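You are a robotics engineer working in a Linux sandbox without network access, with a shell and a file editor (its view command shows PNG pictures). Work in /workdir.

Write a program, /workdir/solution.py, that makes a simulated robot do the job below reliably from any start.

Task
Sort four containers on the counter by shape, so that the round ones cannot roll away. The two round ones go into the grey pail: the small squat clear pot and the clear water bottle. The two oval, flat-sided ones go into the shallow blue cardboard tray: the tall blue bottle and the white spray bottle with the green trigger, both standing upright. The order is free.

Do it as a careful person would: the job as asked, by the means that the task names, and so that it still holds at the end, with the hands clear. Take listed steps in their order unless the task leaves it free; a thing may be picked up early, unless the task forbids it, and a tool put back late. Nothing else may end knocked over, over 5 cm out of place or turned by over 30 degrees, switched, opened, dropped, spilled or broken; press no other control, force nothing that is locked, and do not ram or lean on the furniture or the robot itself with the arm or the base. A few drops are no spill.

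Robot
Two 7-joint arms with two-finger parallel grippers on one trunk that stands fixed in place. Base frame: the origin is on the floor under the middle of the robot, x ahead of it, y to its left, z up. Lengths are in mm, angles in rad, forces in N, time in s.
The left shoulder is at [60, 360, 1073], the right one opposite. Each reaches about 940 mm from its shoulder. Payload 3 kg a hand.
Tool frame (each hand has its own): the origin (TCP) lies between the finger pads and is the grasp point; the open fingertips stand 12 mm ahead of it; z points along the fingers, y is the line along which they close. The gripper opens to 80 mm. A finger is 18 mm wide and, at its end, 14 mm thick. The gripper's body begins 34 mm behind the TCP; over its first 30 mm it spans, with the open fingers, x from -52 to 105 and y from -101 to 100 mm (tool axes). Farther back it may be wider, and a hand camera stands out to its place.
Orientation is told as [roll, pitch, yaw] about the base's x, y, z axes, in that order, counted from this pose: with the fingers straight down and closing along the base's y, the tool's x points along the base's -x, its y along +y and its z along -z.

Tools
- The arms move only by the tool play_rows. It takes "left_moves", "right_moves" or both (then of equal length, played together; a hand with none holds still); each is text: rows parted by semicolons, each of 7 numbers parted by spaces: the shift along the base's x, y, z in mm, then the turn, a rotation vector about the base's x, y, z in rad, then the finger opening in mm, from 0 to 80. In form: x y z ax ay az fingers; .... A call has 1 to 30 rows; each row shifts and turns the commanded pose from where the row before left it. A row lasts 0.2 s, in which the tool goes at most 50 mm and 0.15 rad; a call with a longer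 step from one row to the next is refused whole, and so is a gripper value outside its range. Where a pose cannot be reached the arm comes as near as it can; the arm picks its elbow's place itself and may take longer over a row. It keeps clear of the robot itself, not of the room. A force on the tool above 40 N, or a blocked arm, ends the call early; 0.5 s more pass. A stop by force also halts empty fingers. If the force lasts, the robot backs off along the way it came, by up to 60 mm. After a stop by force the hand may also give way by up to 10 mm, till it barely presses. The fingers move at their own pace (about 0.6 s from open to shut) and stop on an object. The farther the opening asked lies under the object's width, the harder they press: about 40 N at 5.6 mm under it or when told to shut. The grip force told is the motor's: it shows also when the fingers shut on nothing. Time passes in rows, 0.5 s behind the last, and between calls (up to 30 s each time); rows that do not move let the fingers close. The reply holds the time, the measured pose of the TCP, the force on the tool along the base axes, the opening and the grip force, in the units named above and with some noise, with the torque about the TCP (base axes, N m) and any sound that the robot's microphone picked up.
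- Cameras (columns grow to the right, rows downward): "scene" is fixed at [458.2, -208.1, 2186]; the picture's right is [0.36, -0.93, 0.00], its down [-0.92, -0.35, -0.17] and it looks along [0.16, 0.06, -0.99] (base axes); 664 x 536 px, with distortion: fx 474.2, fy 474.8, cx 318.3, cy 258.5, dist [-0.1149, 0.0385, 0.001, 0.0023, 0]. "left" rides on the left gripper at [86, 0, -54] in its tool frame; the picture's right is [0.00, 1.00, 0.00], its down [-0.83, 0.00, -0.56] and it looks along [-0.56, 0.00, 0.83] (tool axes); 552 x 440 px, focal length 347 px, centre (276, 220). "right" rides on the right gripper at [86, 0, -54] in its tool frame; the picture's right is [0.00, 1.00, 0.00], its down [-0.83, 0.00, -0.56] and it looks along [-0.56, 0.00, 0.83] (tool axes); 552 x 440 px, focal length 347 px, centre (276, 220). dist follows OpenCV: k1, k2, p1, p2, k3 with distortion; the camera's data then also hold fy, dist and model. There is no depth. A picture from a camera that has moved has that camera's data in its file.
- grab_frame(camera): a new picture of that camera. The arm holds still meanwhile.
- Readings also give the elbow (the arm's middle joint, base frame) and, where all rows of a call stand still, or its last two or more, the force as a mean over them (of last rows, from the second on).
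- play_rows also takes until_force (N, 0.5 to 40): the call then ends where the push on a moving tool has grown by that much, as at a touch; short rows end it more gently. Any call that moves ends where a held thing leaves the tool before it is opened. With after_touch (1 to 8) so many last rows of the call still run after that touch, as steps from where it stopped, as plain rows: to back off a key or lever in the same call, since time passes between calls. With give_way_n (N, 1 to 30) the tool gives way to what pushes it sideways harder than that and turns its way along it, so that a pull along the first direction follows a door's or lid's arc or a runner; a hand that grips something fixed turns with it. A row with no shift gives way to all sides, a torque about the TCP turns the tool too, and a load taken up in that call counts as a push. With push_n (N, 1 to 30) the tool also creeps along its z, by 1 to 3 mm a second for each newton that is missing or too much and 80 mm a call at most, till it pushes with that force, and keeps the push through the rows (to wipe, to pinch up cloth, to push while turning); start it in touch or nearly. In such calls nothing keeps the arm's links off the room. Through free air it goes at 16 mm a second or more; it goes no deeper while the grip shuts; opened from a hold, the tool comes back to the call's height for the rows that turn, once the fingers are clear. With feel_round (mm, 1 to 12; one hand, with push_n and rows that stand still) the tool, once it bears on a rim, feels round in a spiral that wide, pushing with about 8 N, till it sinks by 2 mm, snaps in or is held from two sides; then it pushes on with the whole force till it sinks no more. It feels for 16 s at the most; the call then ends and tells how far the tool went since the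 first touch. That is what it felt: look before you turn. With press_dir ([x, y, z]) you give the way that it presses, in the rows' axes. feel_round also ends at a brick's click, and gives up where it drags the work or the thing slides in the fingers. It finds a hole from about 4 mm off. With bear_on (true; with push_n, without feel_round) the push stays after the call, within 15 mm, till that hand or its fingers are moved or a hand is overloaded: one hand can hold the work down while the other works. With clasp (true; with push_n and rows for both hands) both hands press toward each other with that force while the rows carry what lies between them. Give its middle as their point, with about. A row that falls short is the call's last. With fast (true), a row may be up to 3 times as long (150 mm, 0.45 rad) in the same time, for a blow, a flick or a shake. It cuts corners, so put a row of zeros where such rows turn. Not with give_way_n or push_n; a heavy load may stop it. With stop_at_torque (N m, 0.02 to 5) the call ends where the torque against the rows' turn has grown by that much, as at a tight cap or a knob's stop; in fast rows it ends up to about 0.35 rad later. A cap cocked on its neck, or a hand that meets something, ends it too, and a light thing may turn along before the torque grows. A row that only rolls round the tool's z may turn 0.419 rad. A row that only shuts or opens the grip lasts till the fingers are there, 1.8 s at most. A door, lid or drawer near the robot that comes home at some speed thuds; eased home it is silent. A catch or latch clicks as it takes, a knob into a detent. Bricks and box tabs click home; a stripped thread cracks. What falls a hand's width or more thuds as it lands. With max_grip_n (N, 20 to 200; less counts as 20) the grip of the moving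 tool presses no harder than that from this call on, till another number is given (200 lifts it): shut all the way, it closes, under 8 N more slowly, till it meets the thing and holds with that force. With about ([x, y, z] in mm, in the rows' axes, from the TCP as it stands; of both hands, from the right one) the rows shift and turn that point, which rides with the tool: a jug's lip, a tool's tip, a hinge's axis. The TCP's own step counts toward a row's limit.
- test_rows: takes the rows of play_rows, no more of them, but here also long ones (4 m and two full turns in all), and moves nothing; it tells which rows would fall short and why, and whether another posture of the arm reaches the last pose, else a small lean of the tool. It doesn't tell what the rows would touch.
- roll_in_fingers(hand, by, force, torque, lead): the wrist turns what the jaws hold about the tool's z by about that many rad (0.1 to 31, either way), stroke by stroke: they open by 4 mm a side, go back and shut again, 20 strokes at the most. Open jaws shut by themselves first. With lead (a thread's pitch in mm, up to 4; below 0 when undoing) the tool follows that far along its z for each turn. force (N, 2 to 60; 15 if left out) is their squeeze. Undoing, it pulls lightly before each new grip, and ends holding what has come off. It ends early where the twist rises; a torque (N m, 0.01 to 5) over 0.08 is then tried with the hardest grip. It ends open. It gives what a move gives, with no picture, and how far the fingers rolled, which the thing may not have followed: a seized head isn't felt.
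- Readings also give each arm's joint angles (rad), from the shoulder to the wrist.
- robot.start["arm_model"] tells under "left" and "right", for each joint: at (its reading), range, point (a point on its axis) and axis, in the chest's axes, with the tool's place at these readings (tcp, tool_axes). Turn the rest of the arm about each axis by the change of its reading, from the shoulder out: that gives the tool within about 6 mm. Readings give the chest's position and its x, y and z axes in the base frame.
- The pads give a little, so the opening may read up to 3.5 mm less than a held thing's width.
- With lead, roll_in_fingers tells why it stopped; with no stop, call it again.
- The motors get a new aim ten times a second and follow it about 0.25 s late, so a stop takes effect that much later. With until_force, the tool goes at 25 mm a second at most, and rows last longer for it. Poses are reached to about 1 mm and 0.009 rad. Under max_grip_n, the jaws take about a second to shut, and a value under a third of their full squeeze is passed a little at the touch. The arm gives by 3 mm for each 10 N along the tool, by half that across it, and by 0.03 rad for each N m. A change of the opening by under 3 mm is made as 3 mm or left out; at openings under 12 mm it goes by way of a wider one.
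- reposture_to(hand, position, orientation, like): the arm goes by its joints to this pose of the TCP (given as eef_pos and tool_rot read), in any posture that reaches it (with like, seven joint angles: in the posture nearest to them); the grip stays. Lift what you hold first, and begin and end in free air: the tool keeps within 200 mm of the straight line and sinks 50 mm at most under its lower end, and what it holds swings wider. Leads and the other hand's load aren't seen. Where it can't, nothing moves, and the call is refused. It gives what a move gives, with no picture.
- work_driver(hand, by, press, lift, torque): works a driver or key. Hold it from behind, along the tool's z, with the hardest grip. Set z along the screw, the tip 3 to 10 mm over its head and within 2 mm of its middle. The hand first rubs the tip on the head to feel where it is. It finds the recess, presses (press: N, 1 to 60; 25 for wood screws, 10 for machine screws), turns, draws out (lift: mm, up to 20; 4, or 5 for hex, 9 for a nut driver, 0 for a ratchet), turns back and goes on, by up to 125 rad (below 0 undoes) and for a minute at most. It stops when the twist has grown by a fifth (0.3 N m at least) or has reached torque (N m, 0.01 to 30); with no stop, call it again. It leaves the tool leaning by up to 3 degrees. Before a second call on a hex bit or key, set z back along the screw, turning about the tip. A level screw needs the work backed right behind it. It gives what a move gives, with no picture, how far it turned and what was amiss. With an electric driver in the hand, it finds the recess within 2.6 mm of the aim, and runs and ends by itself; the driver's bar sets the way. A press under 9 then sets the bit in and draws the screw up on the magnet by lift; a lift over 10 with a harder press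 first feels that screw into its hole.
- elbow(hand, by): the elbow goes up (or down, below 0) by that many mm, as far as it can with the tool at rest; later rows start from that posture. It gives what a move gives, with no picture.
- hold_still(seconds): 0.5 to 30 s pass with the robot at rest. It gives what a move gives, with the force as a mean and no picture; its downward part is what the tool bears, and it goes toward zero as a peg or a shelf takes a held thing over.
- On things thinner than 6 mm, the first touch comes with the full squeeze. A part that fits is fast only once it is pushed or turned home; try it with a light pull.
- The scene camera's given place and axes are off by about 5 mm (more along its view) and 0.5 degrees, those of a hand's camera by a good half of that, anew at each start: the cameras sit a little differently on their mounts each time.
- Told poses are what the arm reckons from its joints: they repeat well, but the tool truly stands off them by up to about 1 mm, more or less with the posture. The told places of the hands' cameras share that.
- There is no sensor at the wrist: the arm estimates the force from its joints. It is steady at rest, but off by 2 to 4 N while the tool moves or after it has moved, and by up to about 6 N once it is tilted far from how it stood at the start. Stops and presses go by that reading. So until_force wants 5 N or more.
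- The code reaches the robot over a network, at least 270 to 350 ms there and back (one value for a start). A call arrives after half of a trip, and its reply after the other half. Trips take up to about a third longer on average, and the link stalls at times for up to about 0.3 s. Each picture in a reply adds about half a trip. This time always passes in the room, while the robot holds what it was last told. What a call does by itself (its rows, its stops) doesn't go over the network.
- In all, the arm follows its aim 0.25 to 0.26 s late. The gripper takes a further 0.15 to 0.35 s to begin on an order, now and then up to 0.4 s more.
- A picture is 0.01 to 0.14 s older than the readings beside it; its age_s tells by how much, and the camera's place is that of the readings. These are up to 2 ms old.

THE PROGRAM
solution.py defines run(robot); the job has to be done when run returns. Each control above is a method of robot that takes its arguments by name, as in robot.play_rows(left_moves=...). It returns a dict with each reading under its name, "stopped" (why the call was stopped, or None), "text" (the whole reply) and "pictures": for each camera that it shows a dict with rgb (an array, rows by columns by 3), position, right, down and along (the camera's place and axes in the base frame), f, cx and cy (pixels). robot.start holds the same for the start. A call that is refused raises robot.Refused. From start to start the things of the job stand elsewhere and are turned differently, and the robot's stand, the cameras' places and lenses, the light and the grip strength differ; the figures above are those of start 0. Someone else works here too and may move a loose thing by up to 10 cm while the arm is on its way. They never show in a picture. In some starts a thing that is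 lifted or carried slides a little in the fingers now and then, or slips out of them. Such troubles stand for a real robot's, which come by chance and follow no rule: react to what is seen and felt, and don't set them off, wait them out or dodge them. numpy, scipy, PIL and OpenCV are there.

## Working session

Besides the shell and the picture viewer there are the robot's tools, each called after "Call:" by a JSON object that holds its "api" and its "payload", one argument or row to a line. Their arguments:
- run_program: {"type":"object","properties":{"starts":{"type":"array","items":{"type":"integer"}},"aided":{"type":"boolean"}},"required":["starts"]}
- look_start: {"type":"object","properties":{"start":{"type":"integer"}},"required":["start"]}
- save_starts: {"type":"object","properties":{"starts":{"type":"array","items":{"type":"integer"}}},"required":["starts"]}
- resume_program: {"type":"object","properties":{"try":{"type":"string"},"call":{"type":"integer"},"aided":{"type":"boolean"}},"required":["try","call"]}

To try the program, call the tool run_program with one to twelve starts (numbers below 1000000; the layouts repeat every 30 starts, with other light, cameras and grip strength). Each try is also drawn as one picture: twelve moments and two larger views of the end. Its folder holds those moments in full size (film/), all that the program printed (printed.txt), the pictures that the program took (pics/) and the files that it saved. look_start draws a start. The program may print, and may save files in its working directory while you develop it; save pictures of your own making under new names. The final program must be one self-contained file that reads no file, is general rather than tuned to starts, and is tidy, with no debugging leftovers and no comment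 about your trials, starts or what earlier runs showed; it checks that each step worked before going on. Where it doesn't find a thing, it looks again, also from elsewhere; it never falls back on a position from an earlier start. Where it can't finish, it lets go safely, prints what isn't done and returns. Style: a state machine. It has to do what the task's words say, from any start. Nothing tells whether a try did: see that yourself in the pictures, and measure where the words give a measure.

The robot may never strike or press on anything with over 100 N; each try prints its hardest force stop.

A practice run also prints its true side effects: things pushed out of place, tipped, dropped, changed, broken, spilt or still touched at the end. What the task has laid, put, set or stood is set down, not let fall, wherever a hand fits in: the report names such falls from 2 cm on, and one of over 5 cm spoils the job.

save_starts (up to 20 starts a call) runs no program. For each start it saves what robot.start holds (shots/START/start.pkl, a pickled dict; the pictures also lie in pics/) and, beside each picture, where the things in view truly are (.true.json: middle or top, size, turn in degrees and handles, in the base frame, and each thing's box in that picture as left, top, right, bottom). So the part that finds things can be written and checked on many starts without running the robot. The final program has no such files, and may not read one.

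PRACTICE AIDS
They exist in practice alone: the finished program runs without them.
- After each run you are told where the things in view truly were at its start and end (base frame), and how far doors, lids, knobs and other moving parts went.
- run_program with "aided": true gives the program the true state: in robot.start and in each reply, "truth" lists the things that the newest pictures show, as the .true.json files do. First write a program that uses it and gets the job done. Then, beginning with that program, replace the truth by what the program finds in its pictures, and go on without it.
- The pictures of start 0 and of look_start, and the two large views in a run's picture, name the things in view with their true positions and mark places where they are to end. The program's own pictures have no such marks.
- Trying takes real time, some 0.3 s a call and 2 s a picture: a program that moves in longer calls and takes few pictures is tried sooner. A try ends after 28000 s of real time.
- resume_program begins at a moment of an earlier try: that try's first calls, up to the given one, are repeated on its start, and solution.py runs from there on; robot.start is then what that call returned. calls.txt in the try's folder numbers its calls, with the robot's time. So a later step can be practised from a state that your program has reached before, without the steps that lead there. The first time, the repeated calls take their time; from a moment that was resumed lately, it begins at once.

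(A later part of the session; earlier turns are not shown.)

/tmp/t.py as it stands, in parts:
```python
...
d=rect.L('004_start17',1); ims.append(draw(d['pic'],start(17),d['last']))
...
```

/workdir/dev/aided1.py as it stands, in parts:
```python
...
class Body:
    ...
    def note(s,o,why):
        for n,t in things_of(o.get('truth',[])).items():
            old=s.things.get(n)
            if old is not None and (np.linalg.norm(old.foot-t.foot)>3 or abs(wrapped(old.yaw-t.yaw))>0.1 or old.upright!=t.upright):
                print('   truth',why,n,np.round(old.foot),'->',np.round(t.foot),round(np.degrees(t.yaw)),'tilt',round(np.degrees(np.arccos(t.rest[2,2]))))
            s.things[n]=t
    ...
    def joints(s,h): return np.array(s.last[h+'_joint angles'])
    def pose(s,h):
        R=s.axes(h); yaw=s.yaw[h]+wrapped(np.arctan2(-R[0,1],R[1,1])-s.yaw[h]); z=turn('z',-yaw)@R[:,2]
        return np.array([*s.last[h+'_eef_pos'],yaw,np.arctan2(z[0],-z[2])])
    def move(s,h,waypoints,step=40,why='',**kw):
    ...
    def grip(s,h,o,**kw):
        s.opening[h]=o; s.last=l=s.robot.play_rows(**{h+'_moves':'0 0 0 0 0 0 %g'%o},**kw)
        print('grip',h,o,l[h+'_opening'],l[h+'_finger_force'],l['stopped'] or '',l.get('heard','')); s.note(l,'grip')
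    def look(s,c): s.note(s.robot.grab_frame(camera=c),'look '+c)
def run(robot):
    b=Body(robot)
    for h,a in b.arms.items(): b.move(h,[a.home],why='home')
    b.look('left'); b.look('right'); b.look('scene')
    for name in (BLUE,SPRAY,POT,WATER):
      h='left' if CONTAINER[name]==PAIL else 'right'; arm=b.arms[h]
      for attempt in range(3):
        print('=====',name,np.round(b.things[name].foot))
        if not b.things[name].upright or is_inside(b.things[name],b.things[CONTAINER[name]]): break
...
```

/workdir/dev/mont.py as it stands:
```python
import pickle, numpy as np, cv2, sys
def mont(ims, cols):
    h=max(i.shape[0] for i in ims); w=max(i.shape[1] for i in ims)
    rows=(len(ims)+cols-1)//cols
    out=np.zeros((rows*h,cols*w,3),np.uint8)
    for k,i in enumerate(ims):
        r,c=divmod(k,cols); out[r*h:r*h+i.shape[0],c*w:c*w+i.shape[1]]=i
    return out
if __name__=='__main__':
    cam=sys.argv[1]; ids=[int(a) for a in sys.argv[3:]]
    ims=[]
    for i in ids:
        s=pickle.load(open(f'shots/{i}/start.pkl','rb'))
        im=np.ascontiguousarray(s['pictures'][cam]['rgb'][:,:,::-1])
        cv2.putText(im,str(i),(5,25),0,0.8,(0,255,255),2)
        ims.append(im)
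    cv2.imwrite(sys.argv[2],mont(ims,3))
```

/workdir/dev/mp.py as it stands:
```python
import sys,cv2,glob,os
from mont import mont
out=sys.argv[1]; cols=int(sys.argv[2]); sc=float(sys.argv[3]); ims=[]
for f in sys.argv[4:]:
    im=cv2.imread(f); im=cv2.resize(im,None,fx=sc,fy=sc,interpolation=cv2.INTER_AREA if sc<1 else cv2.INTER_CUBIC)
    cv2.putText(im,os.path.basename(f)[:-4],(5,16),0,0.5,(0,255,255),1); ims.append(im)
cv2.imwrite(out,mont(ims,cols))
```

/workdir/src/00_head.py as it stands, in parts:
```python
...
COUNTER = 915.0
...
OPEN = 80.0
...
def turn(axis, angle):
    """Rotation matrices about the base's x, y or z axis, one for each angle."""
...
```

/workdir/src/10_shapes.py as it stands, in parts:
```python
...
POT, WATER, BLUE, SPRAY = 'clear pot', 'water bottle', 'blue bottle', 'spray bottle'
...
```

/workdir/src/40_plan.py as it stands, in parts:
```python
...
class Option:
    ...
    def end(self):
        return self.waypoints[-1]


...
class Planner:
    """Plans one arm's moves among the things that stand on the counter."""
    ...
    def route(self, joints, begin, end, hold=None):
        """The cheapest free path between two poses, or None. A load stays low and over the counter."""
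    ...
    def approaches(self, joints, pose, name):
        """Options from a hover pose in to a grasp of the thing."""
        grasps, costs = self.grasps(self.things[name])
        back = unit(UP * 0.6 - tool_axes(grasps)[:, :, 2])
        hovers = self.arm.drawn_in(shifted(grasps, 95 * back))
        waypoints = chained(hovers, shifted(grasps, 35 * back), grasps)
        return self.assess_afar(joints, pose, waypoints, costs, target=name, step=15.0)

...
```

```bash
cd /workdir; sed -n 1,26p runs/005_start0/printed.txt | cut -c1-260; echo; grep -n -A22 "===== spray" runs/005_start2/printed.txt | cut -c1-260|head -30
```

```text
home left t 2.5 [ 370.1  400.  1359.7    0.     0. ] err [ 0.1  0.  -0.3  0.   0. ] q [0.342, -0.667, -0.257, 1.902, -0.162, 1.883, 0.087] F [-1.4, -1.3, -1.7] open 80.1 0.0  
home right t 4.1 [ 369.4 -399.8 1359.8   -0.    -0. ] err [-0.6  0.2 -0.2 -0.  -0. ] q [0.047, -0.635, -0.098, 1.908, -0.059, 1.868, -0.051] F [0.4, 1.7, -0.1] open 80.1 0.0  
===== blue bottle [ 777. -322.  915.]
to hover right t 10.4 [ 7.6180e+02 -3.2060e+02  1.2524e+03 -7.0000e-02  2.8000e-01] err [ 1.28  0.34  0.85 -0.    0.  ] q [0.087, 0.318, -0.028, 1.26, -0.03, 1.286, 0.133] F [-0.5, 0.1, 0.1] open 80.1 0.1  
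approach right t 13.3 [ 7.7610e+02 -3.2210e+02  1.1579e+03 -7.0000e-02  2.8000e-01] err [-0.9 -0.1 -0.1 -0.  -0. ] q [0.084, 0.34, -0.028, 1.468, -0.031, 1.056, 0.138] F [-1.3, 1.1, 1.7] open 80.1 0.1  
grip right 0 49.1 40.1  
lift right t 17.2 [ 7.7630e+02 -3.2250e+02  1.1795e+03 -7.0000e-02  2.9000e-01] err [-0.7  -0.5   6.5  -0.    0.01] q [0.082, 0.339, -0.028, 1.419, -0.03, 1.101, 0.133] F [-0.2, -1.5, 0.5] open 49.9 0.1  
pred q [-0.29  0.53 -0.09  0.93  0.16  1.44 -0.41]
carry right t 18.8 [ 7.7750e+02 -3.2250e+02  1.1897e+03 -6.0000e-02  2.8000e-01] err [ 1.2   0.   -8.19  0.   -0.01] q [0.082, 0.347, -0.026, 1.375, -0.028, 1.145, 0.131] F [0.1, 0.1, -11.8] open 48.6 36.9  
   truth carry blue bottle [ 777. -322.  915.] -> [ 778. -322.  925.] -162 tilt 0
carry right t 20.4 [ 7.7840e+02 -3.9960e+02  1.1985e+03 -3.0000e-02  2.9000e-01] err [ 0.4   0.4   0.61 -0.    0.01] q [-0.021, 0.344, -0.049, 1.365, 0.037, 1.145, -0.04] F [0.0, -1.4, -10.3] open 48.6 38.0  
   truth carry blue bottle [ 778. -322.  925.] -> [ 781. -398.  934.] -160 tilt 0
carry right t 21.8 [ 7.7790e+02 -4.0030e+02  1.2559e+03 -3.0000e-02  2.8000e-01] err [-0.1 -0.3  0.  -0.  -0. ] q [-0.021, 0.389, -0.051, 1.145, 0.024, 1.326, -0.033] F [-1.1, 1.9, -11.0] open 48.6 37.1  
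   truth carry blue bottle [ 781. -398.  934.] -> [ 779. -400.  992.] -160 tilt 0
carry right t 24.6 [ 7.6280e+02 -5.8830e+02  1.2559e+03  5.0000e-02  2.8000e-01] err [-0.2   0.36  0.    0.    0.  ] q [-0.291, 0.524, -0.086, 0.93, 0.157, 1.435, -0.414] F [-0.5, 0.8, -10.2] open 48.6 37.3  
   truth carry blue bottle [ 779. -400.  992.] -> [ 763. -587.  991.] -155 tilt 0
lower right t 26.9 [ 7.6270e+02 -5.8760e+02  1.2195e+03  5.0000e-02  2.8000e-01] err [-0.3   1.06 -0.4   0.    0.  ] q [-0.278, 0.463, -0.087, 1.124, 0.15, 1.299, -0.426] F [0.2, -0.7, -9.1] open 48.6 37.4  
   truth lower blue bottle [ 763. -587.  992.] -> [ 764. -587.  955.] -155 tilt 0
touch right t 28.7 [ 7.631e+02 -5.880e+02  1.216e+03  5.000e-02  2.800e-01] err [ 0.1   0.66 66.1   0.    0.  ] q [-0.283, 0.466, -0.086, 1.126, 0.155, 1.297, -0.428] F [0.2, 0.5, -9.0] open 48.6 37.2 stopped in row 5 (right hand): the force on the tool change
grip right 80.0 79.6 0.0  
retreat right t 32.2 [ 7.2620e+02 -5.8190e+02  1.3096e+03  5.0000e-02  2.8000e-01] err [-0.64 -0.33 -0.26  0.    0.  ] q [-0.298, 0.428, -0.087, 0.935, 0.154, 1.524, -0.412] F [-3.2, -0.8, -0.6] open 79.6 0.0  
home right t 36.1 [ 370.2 -399.1 1359.5   -0.     0. ] err [ 0.2  0.9 -0.5 -0.   0. ] q [-0.18, -0.634, 0.031, 1.911, 0.016, 1.861, -0.148] F [-0.7, -0.4, 0.8] open 79.6 0.0  
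===== blue bottle [ 763. -586.  952.]
===== spray bottle [ 950. -261.  915.]
to hover right t 42.3 [ 9.0240e+02 -2.9030e+02  1.2563e+03  4.1000e-01  7.8000e-01] err [ 0.33 -0.2  -0.26 -0.   -0.  ] q [-0.047, 0.649, 0.159, 0.955, 0.223, 0.815, -0.466] F [-0.5, -0.4, -0.5] open 79.6 0.1  
approach right t 45.4 [ 9.4320e+02 -2.7140e+02  1.1734e+03  4.3000e-01  7.8000e-01] err [-0.16  0.31  0.4   0.01 -0.  ] q [-0.009, 0.876, 0.161, 0.778, 0.208, 0.764, -0.469] F [-1.8, -0.3, -0.7] open 79.6 0.0  

26:===== spray bottle [ 926. -277.  915.]
27-to hover right t 43.8 [ 8.8300e+02 -2.9190e+02  1.2503e+03  3.5000e-01  7.9000e-01] err [-0.7   0.59  0.74  0.   -0.  ] q [-0.045, 0.527, 0.145, 1.171, 0.22, 0.703, -0.408] F [2.4, -0.5, 0.4] open 80.0 0.0  
28-approach right t 46.6 [ 9.2650e+02 -2.7680e+02  1.1657e+03  3.5000e-01  7.9000e-01] err [ 0.32  0.23 -0.3   0.    0.  ] q [-0.007, 0.733, 0.138, 1.051, 0.19, 0.609, -0.408] F [1.3, -0.5, 1.0] open 80.0 0.0  
29-grip right 0 24.0 23.7  
30-lift right t 50.0 [ 9.2610e+02 -2.7740e+02  1.1823e+03  3.5000e-01  7.9000e-01] err [-0.08 -0.37  1.3   0.    0.01] q [-0.009, 0.73, 0.14, 1.016, 0.192, 0.644, -0.4] F [0.4, -1.9, 1.9] open 23.8 24.7  
31-pred q [-0.48 -0.32 -0.16  2.12  0.71  0.93 -1.23]
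32-carry right t 52.0 [ 9.2580e+02 -2.7740e+02  1.2042e+03  3.5000e-01  7.9000e-01] err [-0.3  0.  -1.2 -0.  -0. ] q [-0.003, 0.738, 0.133, 0.944, 0.182, 0.709, -0.382] F [1.4, -1.2, -8.6] open 23.8 24.4  
33-   truth carry spray bottle [ 926. -277.  915.] -> [ 925. -277.  937.] 20 tilt 0
34-carry right t 56.1 [ 6.5720e+02 -4.2280e+02  1.2061e+03  3.2000e-01  7.8000e-01] err [-0.31  0.29  0.7   0.   -0.  ] q [-0.29, -0.194, 0.15, 2.183, 0.723, 0.532, -0.965] F [1.9, -1.3, -7.1] open 23.8 23.9  
35-   truth carry spray bottle [ 925. -277.  937.] -> [ 655. -423.  932.] 18 tilt 0
36-carry right t 57.5 [ 6.5790e+02 -4.2360e+02  1.2634e+03  3.1000e-01  7.9000e-01] err [ 0.39 -0.51  0.   -0.    0.  ] q [-0.312, -0.225, 0.15, 2.087, 0.623, 0.63, -0.855] F [2.3, -1.1, -7.7] open 23.8 24.2  
37-   truth carry spray bottle [ 655. -423.  932.] -> [ 658. -425.  990.] 18 tilt 0
38-carry right t 60.7 [ 5.3830e+02 -6.2230e+02  1.2629e+03  2.9000e-01  7.9000e-01] err [ 0.79  0.79 -0.5   0.    0.  ] q [-0.471, -0.316, -0.159, 2.119, 0.71, 0.941, -1.237] F [1.0, -0.5, -8.4] open 23.8 23.8  
39-   truth carry spray bottle [ 658. -425.  990.] -> [ 536. -622.  984.] 17 tilt 0
40-lower right t 63.0 [ 5.3630e+02 -6.2360e+02  1.2301e+03  2.8000e-01  7.8000e-01] err [-1.21 -0.51  2.7  -0.01 -0.01] q [-0.463, -0.314, -0.162, 2.192, 0.735, 0.867, -1.285] F [2.7, -1.1, -1.9] open 23.8 23.9  
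41-   truth lower spray bottle [ 536. -622.  984.] -> [ 534. -625.  952.] 16 tilt 0
42-touch right t 64.3 [ 5.3570e+02 -6.2340e+02  1.2302e+03  2.8000e-01  7.8000e-01] err [-1.81e+00 -3.10e-01  7.28e+01 -0.00e+00 -1.00e-02] q [-0.463, -0.316, -0.162, 2.192, 0.726, 0.871, -1.279] F [1.5, -1.7, -4.4] open 23.8 23.7 stopped in row 3 (right hand)
43-grip right 80.0 80.0 0.0  
44-retreat right t 68.3 [ 4.938e+02 -6.354e+02  1.313e+03  2.800e-01  7.800e-01] err [-0.31  0.28 -0.77  0.    0.  ] q [-0.497, -0.398, -0.208, 2.066, 0.63, 1.075, -1.183] F [2.2, -1.0, -1.1] open 80.0 0.2  
45-home right t 71.6 [ 3.6950e+02 -4.0000e+02  1.3608e+03 -0.0000e+00  1.0000e-02] err [-0.5   0.    0.8  -0.    0.01] q [-0.628, -0.675, 0.269, 1.904, 0.178, 1.885, -0.358] F [0.5, -1.2, -1.1] open 80.0 0.1  
46:===== spray bottle [ 532. -625.  952.]
47-===== clear pot [668.  49. 915.]
48-to hover left t 79.7 [ 6.8680e+02  6.4200e+01  1.0235e+03 -2.4500e+00  4.3000e-01] err [-0.96 -1.17  0.03 -0.   -0.  ] q [0.569, 0.689, -0.354, 1.208, 0.571, 1.562, -2.281] F [0.9, 1.6, 0.7] open 80.0 0.1  
49-approach left t 82.8 [ 6.681e+02  4.880e+01  9.317e+02 -2.450e+00  4.300e-01] err [ 0.1 -0.2 -0.3 -0.  -0. ] q [0.628, 0.721, -0.347, 1.395, 0.611, 1.356, -2.34] F [0.7, 2.3, 0.2] open 80.0 0.1  
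50-grip left 0 64.4 18.6  
51-lift left t 86.0 [ 6.681e+02  4.900e+01  9.473e+02 -2.450e+00  4.300e-01] err [ 0.1  0.   0.3 -0.  -0. ] q [0.627, 0.702, -0.347, 1.386, 0.6, 1.379, -2.328] F [0.7, 0.4, -2.8] open 64.4 18.6  
52-   truth lift clear pot [668.  49. 915.] -> [668.  49. 930.] -11 tilt 0
53-pred q [ 0.53  0.06 -0.54  1.84  0.33  1.58 -2.43]
54-carry left t 87.7 [ 6.677e+02  4.860e+01  9.718e+02 -2.450e+00  4.300e-01] err [-0.4 -0.4  0.   0.   0. ] q [0.621, 0.674, -0.346, 1.368, 0.586, 1.417, -2.307] F [1.7, 1.5, -1.9] open 64.4 18.6  
55-   truth carry clear pot [668.  49. 930.] -> [668.  49. 955.] -11 tilt 0
```

```bash
cd /workdir; sed -n 60,76p runs/006_start4/printed.txt | cut -c1-260; sed -n 55,72p runs/006_start4/calls.txt | cut -c1-160; ls runs/006_start4/pics | tr '\n' ' '
```

```text
pred q [ 0.09 -0.04  0.12  1.97  0.    1.21 -0.93]
carry left t 103.8 [ 6.502e+02 -4.000e-01  1.123e+03 -1.210e+00  0.000e+00] err [0.5 0.2 0.7 0.  0. ] q [0.351, 0.452, 0.264, 1.328, -0.12, 1.37, -0.599] F [-0.7, 0.7, -0.5] open 64.5 18.5  
   truth carry clear pot [650.  -1. 929.] -> [ 650.    0. 1105.] 164 tilt 0
carry left t 105.8 [ 617.6    99.1  1121.4    -1.18   -0.  ] err [ 0.52 -0.3  -0.9  -0.   -0.  ] q [0.222, 0.185, 0.234, 1.703, -0.04, 1.264, -0.719] F [0.9, 0.6, 0.5] open 64.2 17.6  
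   truth carry clear pot [ 650.    0. 1105.] -> [ 617.   99. 1104.] 160 tilt 0
carry left t 106.9 [ 616.2    99.3  1127.8    -1.17    0.  ] err [-0.88 -0.1   0.5   0.    0.  ] q [0.223, 0.171, 0.234, 1.71, -0.045, 1.257, -0.707] F [0.5, 1.1, -1.3] open 64.2 17.3  
   truth carry clear pot [ 617.   99. 1104.] -> [ 616.  100. 1110.] 160 tilt 0
carry left t 109.3 [ 5.9510e+02  2.4960e+02  1.1266e+03 -1.1400e+00 -1.0000e-02] err [ 0.45  0.03 -0.7  -0.   -0.  ] q [0.084, -0.035, 0.119, 1.962, 0.005, 1.223, -0.939] F [2.4, -1.1, 0.7] open 64.0 19.1  
   truth carry clear pot [ 616.  100. 1110.] -> [ 594.  249. 1108.] 161 tilt 0
lower left t 112.7 [ 594.5   249.6  1052.4    -1.14   -0.  ] err [-0.15  0.03  0.1  -0.   -0.  ] q [0.086, 0.014, 0.12, 2.103, -0.007, 1.025, -0.93] F [1.1, 0.5, 2.8] open 64.0 19.6  
   truth lower clear pot [ 594.  250. 1108.] -> [ 594.  250. 1034.] 161 tilt 0
grip left 80.0 80.0 0.0  thud
   truth grip clear pot [ 594.  250. 1034.] -> [593. 248. 907.] 147 tilt 79
retreat left t 116.0 [ 5.9410e+02  2.4990e+02  1.1475e+03 -1.1300e+00  0.0000e+00] err [-0.6   0.41  0.    0.    0.01] q [0.084, -0.051, 0.115, 1.929, 0.01, 1.264, -0.934] F [0.5, 0.8, 0.0] open 80.0 0.3  
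home left t 120.4 [ 369.9  399.8 1359.9   -0.    -0. ] err [-0.1 -0.2 -0.1 -0.  -0. ] q [-0.131, -0.628, 0.002, 1.906, 0.002, 1.866, -0.131] F [1.2, -0.5, 1.4] open 80.0 0.1  
===== clear pot [593. 248. 907.]
===== water bottle [755. -77. 915.]
55 99.4 s play_rows
56 100.7 s play_rows
57 103.8 s play_rows
58 105.8 s play_rows
59 106.9 s play_rows
60 109.3 s play_rows
61 109.7 s grab_frame
62 110.2 s grab_frame
63 112.7 s play_rows
64 114.1 s play_rows
65 116.0 s play_rows
66 116.3 s grab_frame
67 120.4 s play_rows
68 120.7 s grab_frame
69 121.3 s grab_frame
70 126.7 s play_rows
71 127.0 s grab_frame
72 129.7 s play_rows
000_left.json 000_left.png 000_right.json 000_right.png 000_scene.json 000_scene.png 003_left.json 003_left.png 004_right.json 004_right.png 005_scene.json 005_scene.png 007_right.json 007_right.png 010_right.json 010_right.png 019_right.json 019_right.png 020_scene.json 020_scene.png 026_right.json 026_right.png 028_right.json 028_right.png 029_scene.json 029_scene.png 032_right.json 032_right.png 034_right.json 034_right.png 043_right.json 043_right.png 044_scene.json 044_scene.png 050_right.json 050_right.png 053_right.json 053_right.png 054_scene.json 054_scene.png 057_left.json 057_left.png 059_left.json 059_left.png 063_left.json 063_left.png 066_left.json 066_left.png 075_left.json 075_left.png 076_scene.json 076_scene.png 080_left.json 080_left.png 083_left.json 083_left.png 084_scene.json 084_scene.png 086_left.json 086_left.png 089_left.json 089_left.png 097_left.json 097_left.png 098_scene.json 098_scene.png 104_left.json 104_left.png 106_left.json 106_left.png 107_scene.json 107_scene.png 
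```

```bash
cd /workdir; P=runs/006_start4/pics; python3 dev/mp.py view/m1.png 3 1 $P/063_left.png $P/066_left.png $P/075_left.png $P/080_left.png $P/097_left.png $P/104_left.png
```

```text
(no output)
```

View /workdir/view/m1.png

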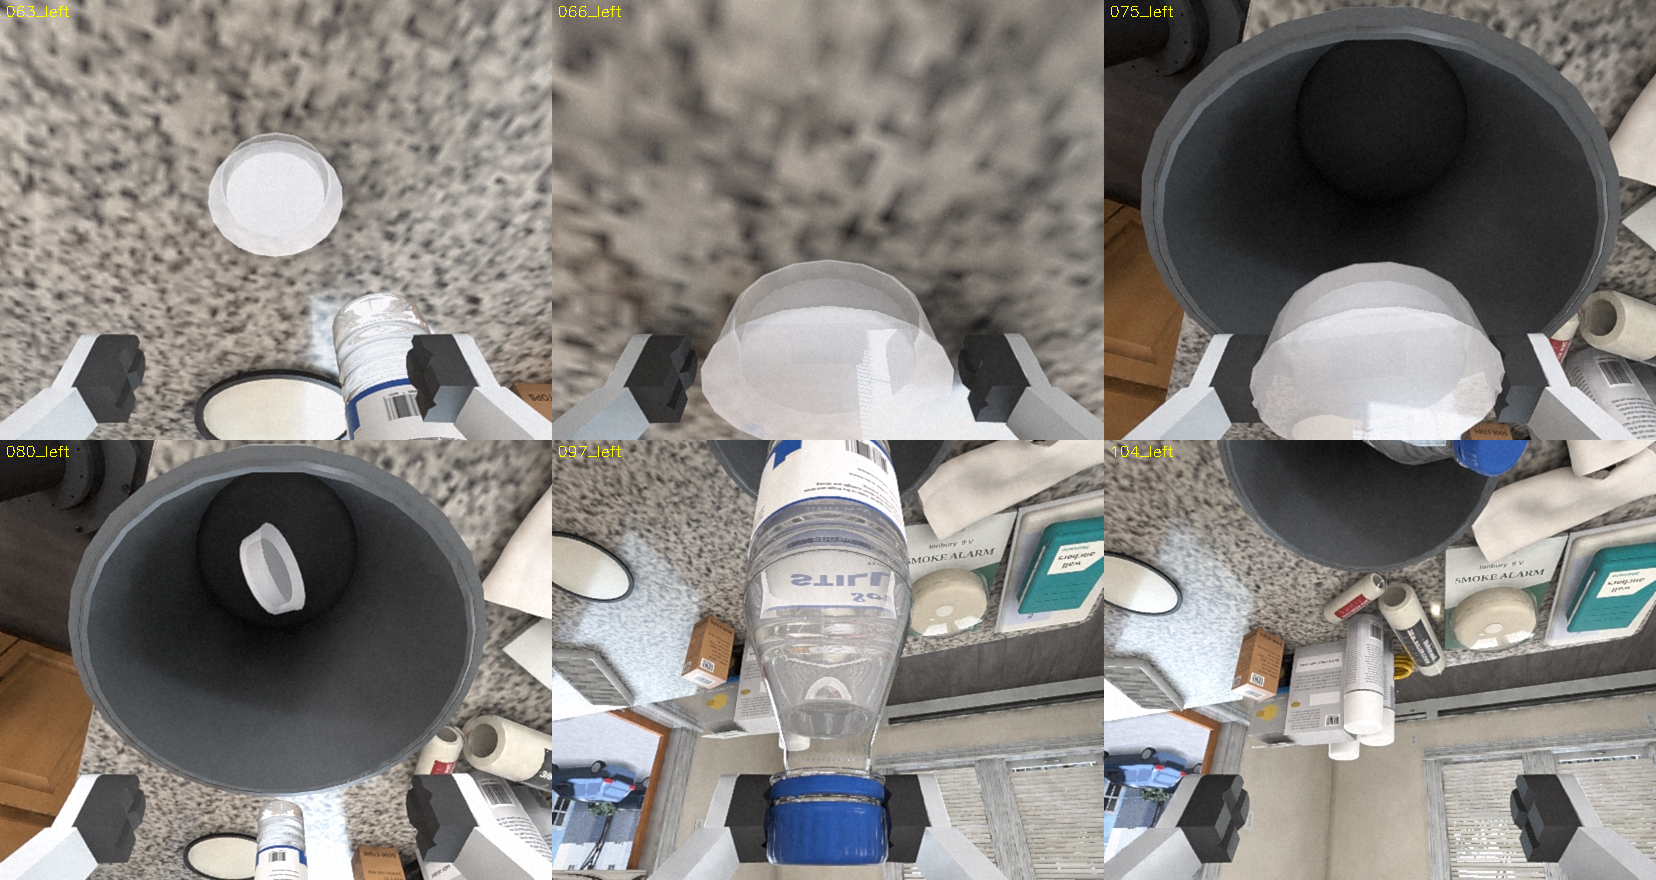

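```bash
cd /workdir; python3 - <<'E'
s=open('dev/aided1.py').read()
i=s.index('def run(robot):')
body=s[:i]
open('dev/body1.py','w').write(body)
E
cat > dev/ex4.py <<'E'
import builtins
def run(robot):
    global print
    out=builtins.print; print=lambda *a,**k:None
    b=Body(robot); h='left'; arm=b.arms[h]
    for hh,a in b.arms.items(): b.move(hh,[a.home],why='home')
    b.look('left'); b.look('right'); b.look('scene')
    P=Planner(arm,dict(b.things)); ap=P.approaches(b.joints(h),b.pose(h),POT)[0]
    rt=P.route(b.joints(h),b.pose(h),ap.waypoints[0]); b.move(h,rt.waypoints[1:]); b.look(h)
    yaw=ap.end[3]; home=b.things[POT].foot.copy()
    res=[]
    for k in range(16):
        z,kw=[(26,{}),(22,{}),(17,dict(max_grip_n=200)),(26,dict(max_grip_n=200))][k%4]
        for _ in range(2):
            f=b.things[POT].foot.copy()
            b.move(h,[np.r_[f[:2],COUNTER+60,yaw,0],np.r_[f[:2],COUNTER+z,yaw,0]],25)
            if np.linalg.norm(b.things[POT].foot-f)<3: break
            b.move(h,[np.r_[f[:2],COUNTER+90,yaw,0]],25)
        b.grip(h,0,max_grip_n=20); o=b.last[h+'_opening']
        ok=b.move(h,[np.r_[f[:2],COUNTER+z+112,yaw,0],np.r_[home[:2],COUNTER+z+112,yaw,0]],30)
        before=b.things[POT].foot.copy()
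        b.grip(h,OPEN,**kw); b.note(robot.hold_still(seconds=1),'')
        t=b.things[POT]; d=turn('z',-yaw)@(t.foot-before)
        out(k,z,len(kw),'open',o,'h',round(before[2]-COUNTER),'d',np.round(d[:2]),'' if t.upright else 'TILT %d'%np.degrees(np.arccos(t.rest[2,2])),'' if ok else 'lost')
        if not t.upright: break
E
cat src/00_head.py src/10_shapes.py src/30_arm.py src/40_plan.py dev/body1.py dev/ex4.py > solution.py
```

```text
(no output)
```

Call:
{"api": "run_program", "payload": {
  "starts": [4,7,8,9],
  "aided": true
}}

```text
start 4: the program ran to its end; ended at 155 s after 87 calls; force stops 0; side effects: none; picture: runs/007_start4/film.png
truly, at the start (base frame, mm): spray bottle middle [893.0, -235.0, 1050.0], turned -173.0 degrees; painting set box top [655.0, -650.0, 918.0], turned -169.0 degrees; fabric softener middle [570.0, -257.0, 1046.0], turned -121.0 degrees; touch-up pot middle [576.0, -32.0, 925.0], turned 164.0 degrees; pail grey top [595.0, 249.0, 919.0], turned 8.0 degrees; water bottle middle [755.0, -77.0, 1021.0], turned 96.0 degrees; lid middle [570.0, -257.0, 1163.0], turned -121.0 degrees; lid middle [755.0, -77.0, 1125.0], turned 96.0 degrees; paint pail middle [595.0, 249.0, 998.0], turned 8.0 degrees
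truly, at the end (base frame, mm): spray bottle middle [893.0, -235.0, 1050.0], turned -173.0 degrees; painting set box top [655.0, -650.0, 918.0], turned -169.0 degrees; fabric softener middle [570.0, -257.0, 1046.0], turned -121.0 degrees; touch-up pot middle [573.0, -37.0, 925.0], turned 162.0 degrees; water bottle middle [755.0, -77.0, 1021.0], turned 96.0 degrees; lid middle [755.0, -77.0, 1125.0], turned 96.0 degrees; lid middle [570.0, -257.0, 1163.0], turned -121.0 degrees; paint can lid middle [735.0, -222.0, 918.0], turned -90.0 degrees; paint pail middle [595.0, 249.0, 998.0], turned 8.0 degrees; mini roller cover middle [868.0, 105.0, 933.0], turned -64.0 degrees; door stop box middle [938.0, -118.0, 974.0], turned -162.0 degrees; spray paint can middle [958.0, 90.0, 1016.0], turned 80.0 degrees; peninsula top drawer middle [705.0, 276.0, 774.0], slid to 0.0 (shut 0.0, open 400.0)
truly, parts that move: peninsula top drawer slides from 0 (shut) to 400 (open) mm: 0 at the start, 0 to 0 on the way, 0 at the end; dishwasher rinse button slides from 0 (shut) to 3 (open) mm: -0 at the start, -0 to -0 on the way, -0 at the end
0 26 0 open 64.4 h 112 d [ 13. -14.]  
1 22 0 open 64.4 h 111 d [-2. -2.]  
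2 17 1 open 64.2 h 112 d [0. 0.]  
3 26 1 open 64.2 h 112 d [18. 12.]  
4 26 0 open 64.2 h 111 d [-1. -1.]  
5 22 0 open 64.1 h 112 d [2. 1.]  
6 17 1 open 64.2 h 112 d [ 5. -1.]  
7 26 1 open 64.1 h 112 d [1. 1.]  
8 26 0 open 64.1 h 108 d [0. 4.]  
9 22 0 open 64.1 h 112 d [-4.  0.]  
10 17 1 open 64.2 h 112 d [ 2. -5.]  
11 26 1 open 64.1 h 111 d [0. 0.]  
12 26 0 open 64.1 h 112 d [-1.  0.]  
13 22 0 open 64.2 h 112 d [-1.  1.]  
14 17 1 open 64.4 h 111 d [ 4. -0.]  
15 26 1 open 64.2 h 112 d [-0. -6.]

start 7: the program ran to its end; ended at 128 s after 72 calls; force stops 0; side effects: none; picture: runs/007_start7/film.png
truly, at the start (base frame, mm): spray bottle middle [895.0, -220.0, 1050.0], turned 155.0 degrees; painting set box top [555.0, -550.0, 918.0], turned -169.0 degrees; fabric softener middle [691.0, -278.0, 1046.0], turned -3.0 degrees; touch-up pot middle [479.0, 1.0, 925.0], turned 70.0 degrees; pail grey top [499.0, 315.0, 919.0], turned 129.0 degrees; water bottle middle [782.0, 86.0, 1021.0], turned 31.0 degrees; lid middle [691.0, -278.0, 1163.0], turned -3.0 degrees; lid middle [782.0, 86.0, 1125.0], turned 31.0 degrees; paint pail middle [499.0, 315.0, 998.0], turned 129.0 degrees; spray paint can middle [858.0, 190.0, 1016.0], turned 80.0 degrees
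truly, at the end (base frame, mm): spray bottle middle [895.0, -220.0, 1050.0], turned 155.0 degrees; painting set box top [555.0, -550.0, 918.0], turned -169.0 degrees; fabric softener middle [691.0, -278.0, 1046.0], turned -3.0 degrees; touch-up pot middle [401.0, -114.0, 925.0], turned -134.0 degrees; pail grey top [499.0, 315.0, 919.0], turned 129.0 degrees; water bottle middle [782.0, 86.0, 1021.0], turned 31.0 degrees; paint can lid middle [635.0, -122.0, 918.0], turned -90.0 degrees; paint pail middle [499.0, 315.0, 998.0], turned 129.0 degrees; lid middle [782.0, 86.0, 1125.0], turned 31.0 degrees; door stop box middle [838.0, -18.0, 974.0], turned -162.0 degrees; lid middle [691.0, -278.0, 1163.0], turned -3.0 degrees; mini roller cover middle [768.0, 205.0, 933.0], turned -64.0 degrees; spray paint can middle [858.0, 190.0, 1016.0], turned 80.0 degrees
truly, parts that move: dishwasher rinse button slides from 0 (shut) to 3 (open) mm: -0 at the start, -0 to -0 on the way, -0 at the end; dishwasher start button slides from 0 (shut) to 3 (open) mm: -0 at the start, -0 to -0 on the way, -0 at the end
0 26 0 open 64.2 h 111 d [0. 0.]  
1 22 0 open 64.3 h 111 d [-1.  5.]  
2 17 1 open 64.0 h 112 d [0. 0.]  
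3 26 1 open 64.2 h 113 d [1. 1.]  
4 26 0 open 64.2 h 112 d [-4. 33.]  
5 22 0 open 63.8 h 111 d [-1.  0.]  
6 17 1 open 63.8 h 112 d [ 4. -3.]  
7 26 1 open 63.8 h 112 d [-4. 12.]  
8 26 0 open 63.8 h 111 d [-4.  2.]  
9 22 0 open 63.8 h 111 d [-3.  2.]  
10 17 1 open 63.8 h 112 d [0. 0.]  
11 26 1 open 64.0 h 112 d [-0. -1.]  
12 26 0 open 63.8 h 5 d [ 1. -1.] TILT 180 lost

start 8: the program ran to its end; ended at 157 s after 87 calls; force stops 0; side effects: none; picture: runs/007_start8/film.png
truly, at the start (base frame, mm): spray bottle middle [774.0, -362.0, 1050.0], turned 72.0 degrees; painting set box top [655.0, -600.0, 918.0], turned -169.0 degrees; fabric softener middle [634.0, -325.0, 1046.0], turned -81.0 degrees; touch-up pot middle [566.0, -165.0, 925.0], turned 180.0 degrees; water bottle middle [553.0, 37.0, 1021.0], turned 131.0 degrees; lid middle [553.0, 37.0, 1125.0], turned 131.0 degrees; lid middle [634.0, -325.0, 1163.0], turned -81.0 degrees; spray bottle trigger middle [763.0, -396.0, 1140.0], turned to -0.0 degrees (shut 0.0, open 20.0); paint pail middle [617.0, 191.0, 998.0], turned 173.0 degrees
truly, at the end (base frame, mm): spray bottle middle [774.0, -362.0, 1050.0], turned 72.0 degrees; painting set box top [655.0, -600.0, 918.0], turned -169.0 degrees; fabric softener middle [634.0, -325.0, 1046.0], turned -81.0 degrees; touch-up pot middle [566.0, -163.0, 925.0], turned -175.0 degrees; water bottle middle [553.0, 37.0, 1021.0], turned 131.0 degrees; lid middle [634.0, -325.0, 1163.0], turned -81.0 degrees; lid middle [553.0, 37.0, 1125.0], turned 131.0 degrees; paint can lid middle [735.0, -172.0, 918.0], turned -90.0 degrees; spray bottle trigger middle [763.0, -396.0, 1140.0], turned to -0.0 degrees (shut 0.0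, open 20.0); paint pail middle [617.0, 191.0, 998.0], turned 173.0 degrees; dishwasher rinse button middle [488.0, -375.0, 755.0], slid to -0.0 (shut 0.0, open 3.0); door stop box middle [938.0, -68.0, 974.0], turned -162.0 degrees; dishwasher start button middle [488.0, -435.0, 755.0], slid to -0.0 (shut 0.0, open 3.0)
truly, parts that move: spray bottle trigger turns from 0 (shut) to 20 (open) degrees: -0 at the start, -0 to -0 on the way, -0 at the end; dishwasher rinse button slides from 0 (shut) to 3 (open) mm: -0 at the start, -0 to -0 on the way, -0 at the end; dishwasher start button slides from 0 (shut) to 3 (open) mm: -0 at the start, -0 to -0 on the way, -0 at the end; dishwasher cancel button slides from 0 (shut) to 3 (open) mm: -0 at the start, -0 to -0 on the way, -0 at the end
0 26 0 open 64.4 h 112 d [-1.  1.]  
1 22 0 open 64.4 h 112 d [0. 0.]  
2 17 1 open 64.4 h 112 d [-2. -3.]  
3 26 1 open 64.0 h 113 d [0. 3.]  
4 26 0 open 64.0 h 112 d [-4.  5.]  
5 22 0 open 64.0 h 112 d [-0. -3.]  
6 17 1 open 64.0 h 112 d [-1. -2.]  
7 26 1 open 64.0 h 112 d [ 15. -15.]  
8 26 0 open 64.0 h 112 d [0. 0.]  
9 22 0 open 64.0 h 112 d [-1. -1.]  
10 17 1 open 64.0 h 113 d [0. 3.]  
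11 26 1 open 64.0 h 113 d [-2. -8.]  
12 26 0 open 64.0 h 113 d [1. 3.]  
13 22 0 open 64.0 h 113 d [2. 3.]  
14 17 1 open 64.0 h 112 d [-1. -3.]  
15 26 1 open 64.0 h 113 d [0. 1.]

start 9: the program ran to its end; ended at 147 s after 87 calls; force stops 0; side effects: none; picture: runs/007_start9/film.png
truly, at the start (base frame, mm): spray bottle middle [796.0, -360.0, 1050.0], turned 113.0 degrees; painting set box top [705.0, -600.0, 918.0], turned -169.0 degrees; fabric softener middle [583.0, -287.0, 1046.0], turned 28.0 degrees; touch-up pot middle [582.0, -55.0, 925.0], turned -129.0 degrees; water bottle middle [925.0, 40.0, 1021.0], turned 89.0 degrees; lid middle [583.0, -287.0, 1163.0], turned 28.0 degrees; spray bottle trigger middle [810.0, -394.0, 1140.0], turned to -0.0 degrees (shut 0.0, open 20.0); paint pail middle [701.0, 341.0, 998.0], turned 87.0 degrees
truly, at the end (base frame, mm): spray bottle middle [796.0, -360.0, 1050.0], turned 113.0 degrees; painting set box top [705.0, -600.0, 918.0], turned -169.0 degrees; fabric softener middle [583.0, -287.0, 1046.0], turned 28.0 degrees; touch-up pot middle [584.0, -58.0, 925.0], turned -131.0 degrees; water bottle middle [925.0, 40.0, 1021.0], turned 89.0 degrees; lid middle [583.0, -287.0, 1163.0], turned 28.0 degrees; paint can lid middle [785.0, -172.0, 918.0], turned -90.0 degrees; lid middle [925.0, 40.0, 1125.0], turned 89.0 degrees; door stop box middle [988.0, -68.0, 974.0], turned -162.0 degrees; mini roller cover middle [918.0, 155.0, 933.0], turned -64.0 degrees; spray bottle trigger middle [810.0, -394.0, 1140.0], turned to -0.0 degrees (shut 0.0, open 20.0); paint pail middle [701.0, 341.0, 998.0], turned 87.0 degrees; dishwasher rinse button middle [538.0, -375.0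, 755.0], slid to -0.0 (shut 0.0, open 3.0)
truly, parts that move: spray bottle trigger turns from 0 (shut) to 20 (open) degrees: -0 at the start, -0 to -0 on the way, -0 at the end; dishwasher rinse button slides from 0 (shut) to 3 (open) mm: -0 at the start, -0 to -0 on the way, -0 at the end; dishwasher start button slides from 0 (shut) to 3 (open) mm: -0 at the start, -0 to -0 on the way, -0 at the end; peninsula top drawer slides from 0 (shut) to 400 (open) mm: 0 at the start, 0 to 0 on the way, 0 at the end
0 26 0 open 64.0 h 112 d [-1.  0.]  
1 22 0 open 64.0 h 112 d [-3. -2.]  
2 17 1 open 64.0 h 113 d [0. 0.]  
3 26 1 open 64.0 h 112 d [-1.  1.]  
4 26 0 open 64.0 h 112 d [1. 1.]  
5 22 0 open 64.0 h 112 d [0. 0.]  
6 17 1 open 64.0 h 113 d [ 2. -1.]  
7 26 1 open 64.0 h 113 d [-1. -1.]  
8 26 0 open 64.0 h 112 d [0. 0.]  
9 22 0 open 64.0 h 112 d [ 1. -0.]  
10 17 1 open 64.0 h 111 d [ 3. -1.]  
11 26 1 open 64.0 h 110 d [ 2. -2.]  
12 26 0 open 64.0 h 112 d [ 1. -1.]  
13 22 0 open 64.0 h 112 d [ 2. -2.]  
14 17 1 open 64.0 h 113 d [0. 0.]  
15 26 1 open 64.0 h 112 d [ 2. -1.]
```

```bash
cd /workdir; cat > dev/ex5.py <<'E'
def run(robot):
    r=robot.play_rows(left_moves='0 0 0 0 0 0 80',max_grip_n=200)
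    r=robot.grab_frame(camera='left')
    print([(t['name'],t.get('centre'),t.get('tilt')) for t in r['truth'] if 'pot' in t['name']])
    print([t for t in r['truth'] if 'pot' in t['name']])
E
cp dev/ex5.py solution.py; grep -n "" runs/005_start2/calls.txt | sed -n 56,66p; grep -n "^lower left\|^grip left 80" runs/005_start2/printed.txt | cut -c1-60; cat runs/007_start7/calls.txt | tail -8
```

```text
56:56 95.1 s grab_frame
57:57 95.5 s grab_frame
58:58 97.5 s play_rows
59:59 98.7 s play_rows
60:60 100.7 s play_rows
61:61 101.0 s grab_frame
62:62 106.8 s play_rows
63:63 107.1 s grab_frame
64:64 107.5 s grab_frame
65:65 112.1 s play_rows
66:66 112.4 s grab_frame
62:lower left t 97.5 [ 5.7090e+02  2.9670e+02  1.0696e+03 -2
64:grip left 80.0 80.0 0.1  thud
84:lower left t 130.8 [ 5.7760e+02  2.9420e+02  1.1797e+03 -
88:grip left 80.0 80.0 0.0  
65 115.4 s play_rows
66 116.6 s play_rows
67 118.4 s hold_still
68 120.4 s play_rows
69 122.6 s play_rows
70 124.4 s play_rows
71 125.8 s play_rows
72 127.6 s hold_still
```

Call:
{"api": "resume_program", "payload": {
  "try": "006_start4",
  "call": 63,
  "aided": true
}}

```text
start 4: the program ran to its end; ended at 115 s after 2 calls; force stops 0; side effects: none; picture: runs/008_start4/film.png
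truly, at the start (base frame, mm): spray bottle middle [893.0, -235.0, 1050.0], turned -173.0 degrees; painting set box top [655.0, -650.0, 918.0], turned -169.0 degrees; fabric softener middle [570.0, -257.0, 1046.0], turned -121.0 degrees; touch-up pot middle [576.0, -32.0, 925.0], turned 164.0 degrees; pail grey top [595.0, 249.0, 919.0], turned 8.0 degrees; water bottle middle [755.0, -77.0, 1021.0], turned 96.0 degrees; lid middle [570.0, -257.0, 1163.0], turned -121.0 degrees; lid middle [755.0, -77.0, 1125.0], turned 96.0 degrees; paint pail middle [595.0, 249.0, 998.0], turned 8.0 degrees
truly, at the end (base frame, mm): spray bottle middle [540.0, -674.0, 1087.0], turned -167.0 degrees; painting set box top [655.0, -650.0, 918.0], turned -169.0 degrees; fabric softener middle [733.0, -636.0, 1083.0], turned -113.0 degrees; touch-up pot middle [593.0, 248.0, 950.0], turned 147.0 degrees; pail grey top [595.0, 249.0, 919.0], turned 8.0 degrees; water bottle middle [755.0, -77.0, 1021.0], turned 96.0 degrees; paint pail middle [595.0, 249.0, 998.0], turned 8.0 degrees; terry rag middle [640.0, 464.0, 927.0], its own corners [[556.0, 501.0, 922.0], [526.0, 458.0, 925.0], [696.0, 460.0, 933.0], [744.0, 513.0, 919.0]], 35% lying open; small terry rag middle [790.0, 401.0, 929.0], its own corners [[819.0, 498.0, 921.0], [786.0, 490.0, 933.0], [766.0, 315.0, 925.0], [819.0, 301.0, 918.0]], 33% lying open; peninsula top drawer middle [705.0, 276.0, 774.0], slid to 0.0 (shut 0.0, open 400.0); mini roller cover middle [868.0, 105.0, 933.0], turned -64.0 degrees; lid middle [755.0, -77.0, 1125.0], turned 96.0 degrees; spray bottle trigger middle [576.0, -666.0, 1177.0], turned to -0.0 degrees (shut 0.0, open 20.0); spray paint can middle [958.0, 90.0, 1016.0], turned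 80.0 degrees; roller cover middle [985.0, 178.0, 945.0], turned 2.0 degrees; smoke alarm pack middle [972.0, 315.0, 940.0], turned -101.0 degrees
truly, parts that move: dishwasher rinse button slides from 0 (shut) to 3 (open) mm: -0 at the start, -0 to -0 on the way, -0 at the end; peninsula top drawer slides from 0 (shut) to 400 (open) mm: 0 at the start, 0 to 0 on the way, 0 at the end; wall anchor case lid turns from 0 (shut) to 120 (open) degrees: -0 at the start, -0 to -0 on the way, -0 at the end; spray bottle trigger turns from 0 (shut) to 20 (open) degrees: -0 at the start, -0 to -0 on the way, -0 at the end
[('touch-up pot', [593.0, 248.0, 950.0], 79)]
[{'name': 'touch-up pot', 'centre': [593.0, 248.0, 950.0], 'size': [66.0, 66.0, 20.0], 'yaw': 147.0, 'tilt': 79, 'foot_top_z': [907.0, 992.0]}]
```

```bash
cd /workdir; cat > solution.py <<'E'
def run(robot):
    r=robot.play_rows(left_moves='0 0 40 0 0 0 0;0 0 40 0 0 0 0;0 -40 0 0 0 0 0;0 -40 0 0 0 0 0;0 -40 0 0 0 0 0;0 -40 0 0 0 0 0;0 -40 0 0 0 0 0;0 -40 0 0 0 0 0;0 0 -40 0 0 0 0;0 0 -20 0 0 0 0;0 0 -20 0 0 0 0')
    r=robot.grab_frame(camera='left')
    print([t for t in r['truth'] if 'pot' in t['name']])
    r=robot.play_rows(left_moves='0 0 0 0 0 0 80')
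    print([t for t in r['truth'] if 'pot' in t['name']])
E
```

```text
(no output)
```

Call:
{"api": "resume_program", "payload": {
  "try": "006_start4",
  "call": 63,
  "aided": true
}}

```text
start 4: the program ran to its end; ended at 118 s after 3 calls; force stops 0; side effects: none; picture: runs/009_start4/film.png
truly, at the start (base frame, mm): spray bottle middle [893.0, -235.0, 1050.0], turned -173.0 degrees; painting set box top [655.0, -650.0, 918.0], turned -169.0 degrees; fabric softener middle [570.0, -257.0, 1046.0], turned -121.0 degrees; touch-up pot middle [576.0, -32.0, 925.0], turned 164.0 degrees; pail grey top [595.0, 249.0, 919.0], turned 8.0 degrees; water bottle middle [755.0, -77.0, 1021.0], turned 96.0 degrees; lid middle [570.0, -257.0, 1163.0], turned -121.0 degrees; lid middle [755.0, -77.0, 1125.0], turned 96.0 degrees; paint pail middle [595.0, 249.0, 998.0], turned 8.0 degrees
truly, at the end (base frame, mm): spray bottle middle [540.0, -674.0, 1087.0], turned -167.0 degrees; painting set box top [655.0, -650.0, 918.0], turned -169.0 degrees; fabric softener middle [733.0, -636.0, 1083.0], turned -113.0 degrees; touch-up pot middle [591.0, 8.0, 925.0], turned 160.0 degrees; water bottle middle [755.0, -77.0, 1021.0], turned 96.0 degrees; lid middle [755.0, -77.0, 1125.0], turned 96.0 degrees; paint pail middle [595.0, 249.0, 998.0], turned 8.0 degrees; paint can lid middle [735.0, -222.0, 918.0], turned -90.0 degrees; mini roller cover middle [868.0, 105.0, 933.0], turned -64.0 degrees; spray paint can middle [958.0, 90.0, 1016.0], turned 80.0 degrees; door stop box middle [938.0, -118.0, 974.0], turned -162.0 degrees; spray bottle trigger middle [576.0, -666.0, 1177.0], turned to -0.0 degrees (shut 0.0, open 20.0);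 peninsula top drawer middle [705.0, 276.0, 774.0], slid to 0.0 (shut 0.0, open 400.0); roller cover middle [985.0, 178.0, 945.0], turned 2.0 degrees; entry knob box middle [1032.0, -25.0, 1007.0], turned -94.0 degrees; spray paint can middle [1030.0, 86.0, 1016.0], turned 130.0 degrees
truly, parts that move: peninsula top drawer slides from 0 (shut) to 400 (open) mm: 0 at the start, 0 to 0 on the way, 0 at the end; spray bottle trigger turns from 0 (shut) to 20 (open) degrees: -0 at the start, -0 to -0 on the way, -0 at the end
[{'name': 'touch-up pot', 'centre': [594.0, 9.0, 1046.0], 'size': [66.0, 66.0, 20.0], 'yaw': 160.0, 'tilt': 4, 'foot_top_z': [1033.0, 1059.0]}]
[{'name': 'touch-up pot', 'centre': [591.0, 8.0, 925.0], 'size': [66.0, 66.0, 20.0], 'yaw': 160.0, 'tilt': 0, 'foot_top_z': [915.0, 935.0]}]
```

```bash
cd /workdir; cat > solution.py <<'E'
def run(robot):
    r=robot.play_rows(left_moves='10 0 0 0 0 0 0')
    r=robot.grab_frame(camera='left')
    print([t for t in r['truth'] if 'pot' in t['name']])
    r=robot.play_rows(left_moves='0 0 0 0 0 0 80')
    print([t for t in r['truth'] if 'pot' in t['name']])
E
```

```text
(no output)
```

Call:
{"api": "resume_program", "payload": {
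  "try": "006_start4",
  "call": 63,
  "aided": true
}}

```text
start 4: the program ran to its end; ended at 116 s after 3 calls; force stops 0; side effects: none; picture: runs/010_start4/film.png
truly, at the start (base frame, mm): spray bottle middle [893.0, -235.0, 1050.0], turned -173.0 degrees; painting set box top [655.0, -650.0, 918.0], turned -169.0 degrees; fabric softener middle [570.0, -257.0, 1046.0], turned -121.0 degrees; touch-up pot middle [576.0, -32.0, 925.0], turned 164.0 degrees; pail grey top [595.0, 249.0, 919.0], turned 8.0 degrees; water bottle middle [755.0, -77.0, 1021.0], turned 96.0 degrees; lid middle [570.0, -257.0, 1163.0], turned -121.0 degrees; lid middle [755.0, -77.0, 1125.0], turned 96.0 degrees; paint pail middle [595.0, 249.0, 998.0], turned 8.0 degrees
truly, at the end (base frame, mm): spray bottle middle [540.0, -674.0, 1087.0], turned -167.0 degrees; painting set box top [655.0, -650.0, 918.0], turned -169.0 degrees; fabric softener middle [733.0, -636.0, 1083.0], turned -113.0 degrees; touch-up pot middle [603.0, 248.0, 950.0], turned 147.0 degrees; pail grey top [595.0, 249.0, 919.0], turned 8.0 degrees; water bottle middle [755.0, -77.0, 1021.0], turned 96.0 degrees; paint pail middle [595.0, 249.0, 998.0], turned 8.0 degrees; terry rag middle [640.0, 464.0, 927.0], its own corners [[556.0, 501.0, 922.0], [526.0, 458.0, 925.0], [696.0, 460.0, 933.0], [744.0, 513.0, 919.0]], 35% lying open; small terry rag middle [790.0, 401.0, 929.0], its own corners [[819.0, 498.0, 921.0], [786.0, 490.0, 933.0], [766.0, 315.0, 925.0], [819.0, 301.0, 918.0]], 33% lying open; peninsula top drawer middle [705.0, 276.0, 774.0], slid to 0.0 (shut 0.0, open 400.0); mini roller cover middle [868.0, 105.0, 933.0], turned -64.0 degrees; lid middle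 [755.0, -77.0, 1125.0], turned 96.0 degrees; spray bottle trigger middle [576.0, -666.0, 1177.0], turned to -0.0 degrees (shut 0.0, open 20.0); spray paint can middle [958.0, 90.0, 1016.0], turned 80.0 degrees; roller cover middle [985.0, 178.0, 945.0], turned 2.0 degrees; smoke alarm pack middle [972.0, 315.0, 940.0], turned -101.0 degrees
truly, parts that move: peninsula top drawer slides from 0 (shut) to 400 (open) mm: 0 at the start, 0 to 0 on the way, 0 at the end; spray bottle trigger turns from 0 (shut) to 20 (open) degrees: -0 at the start, -0 to -0 on the way, -0 at the end
[{'name': 'touch-up pot', 'centre': [604.0, 249.0, 1046.0], 'size': [66.0, 66.0, 20.0], 'yaw': 161.0, 'tilt': 3, 'foot_top_z': [1034.0, 1058.0]}]
[{'name': 'touch-up pot', 'centre': [603.0, 248.0, 950.0], 'size': [66.0, 66.0, 20.0], 'yaw': 147.0, 'tilt': 79, 'foot_top_z': [907.0, 992.0]}]
```

```bash
cd /workdir; cat > solution.py <<'E'
def run(robot):
    for o in (67,70,80):
        r=robot.play_rows(left_moves='0 0 0 0 0 0 %g'%o)
        print(r['left_opening'],r['left_finger_force'],r.get('heard'),[t for t in r['truth'] if 'pot' in t['name']])
E
```

```text
(no output)
```

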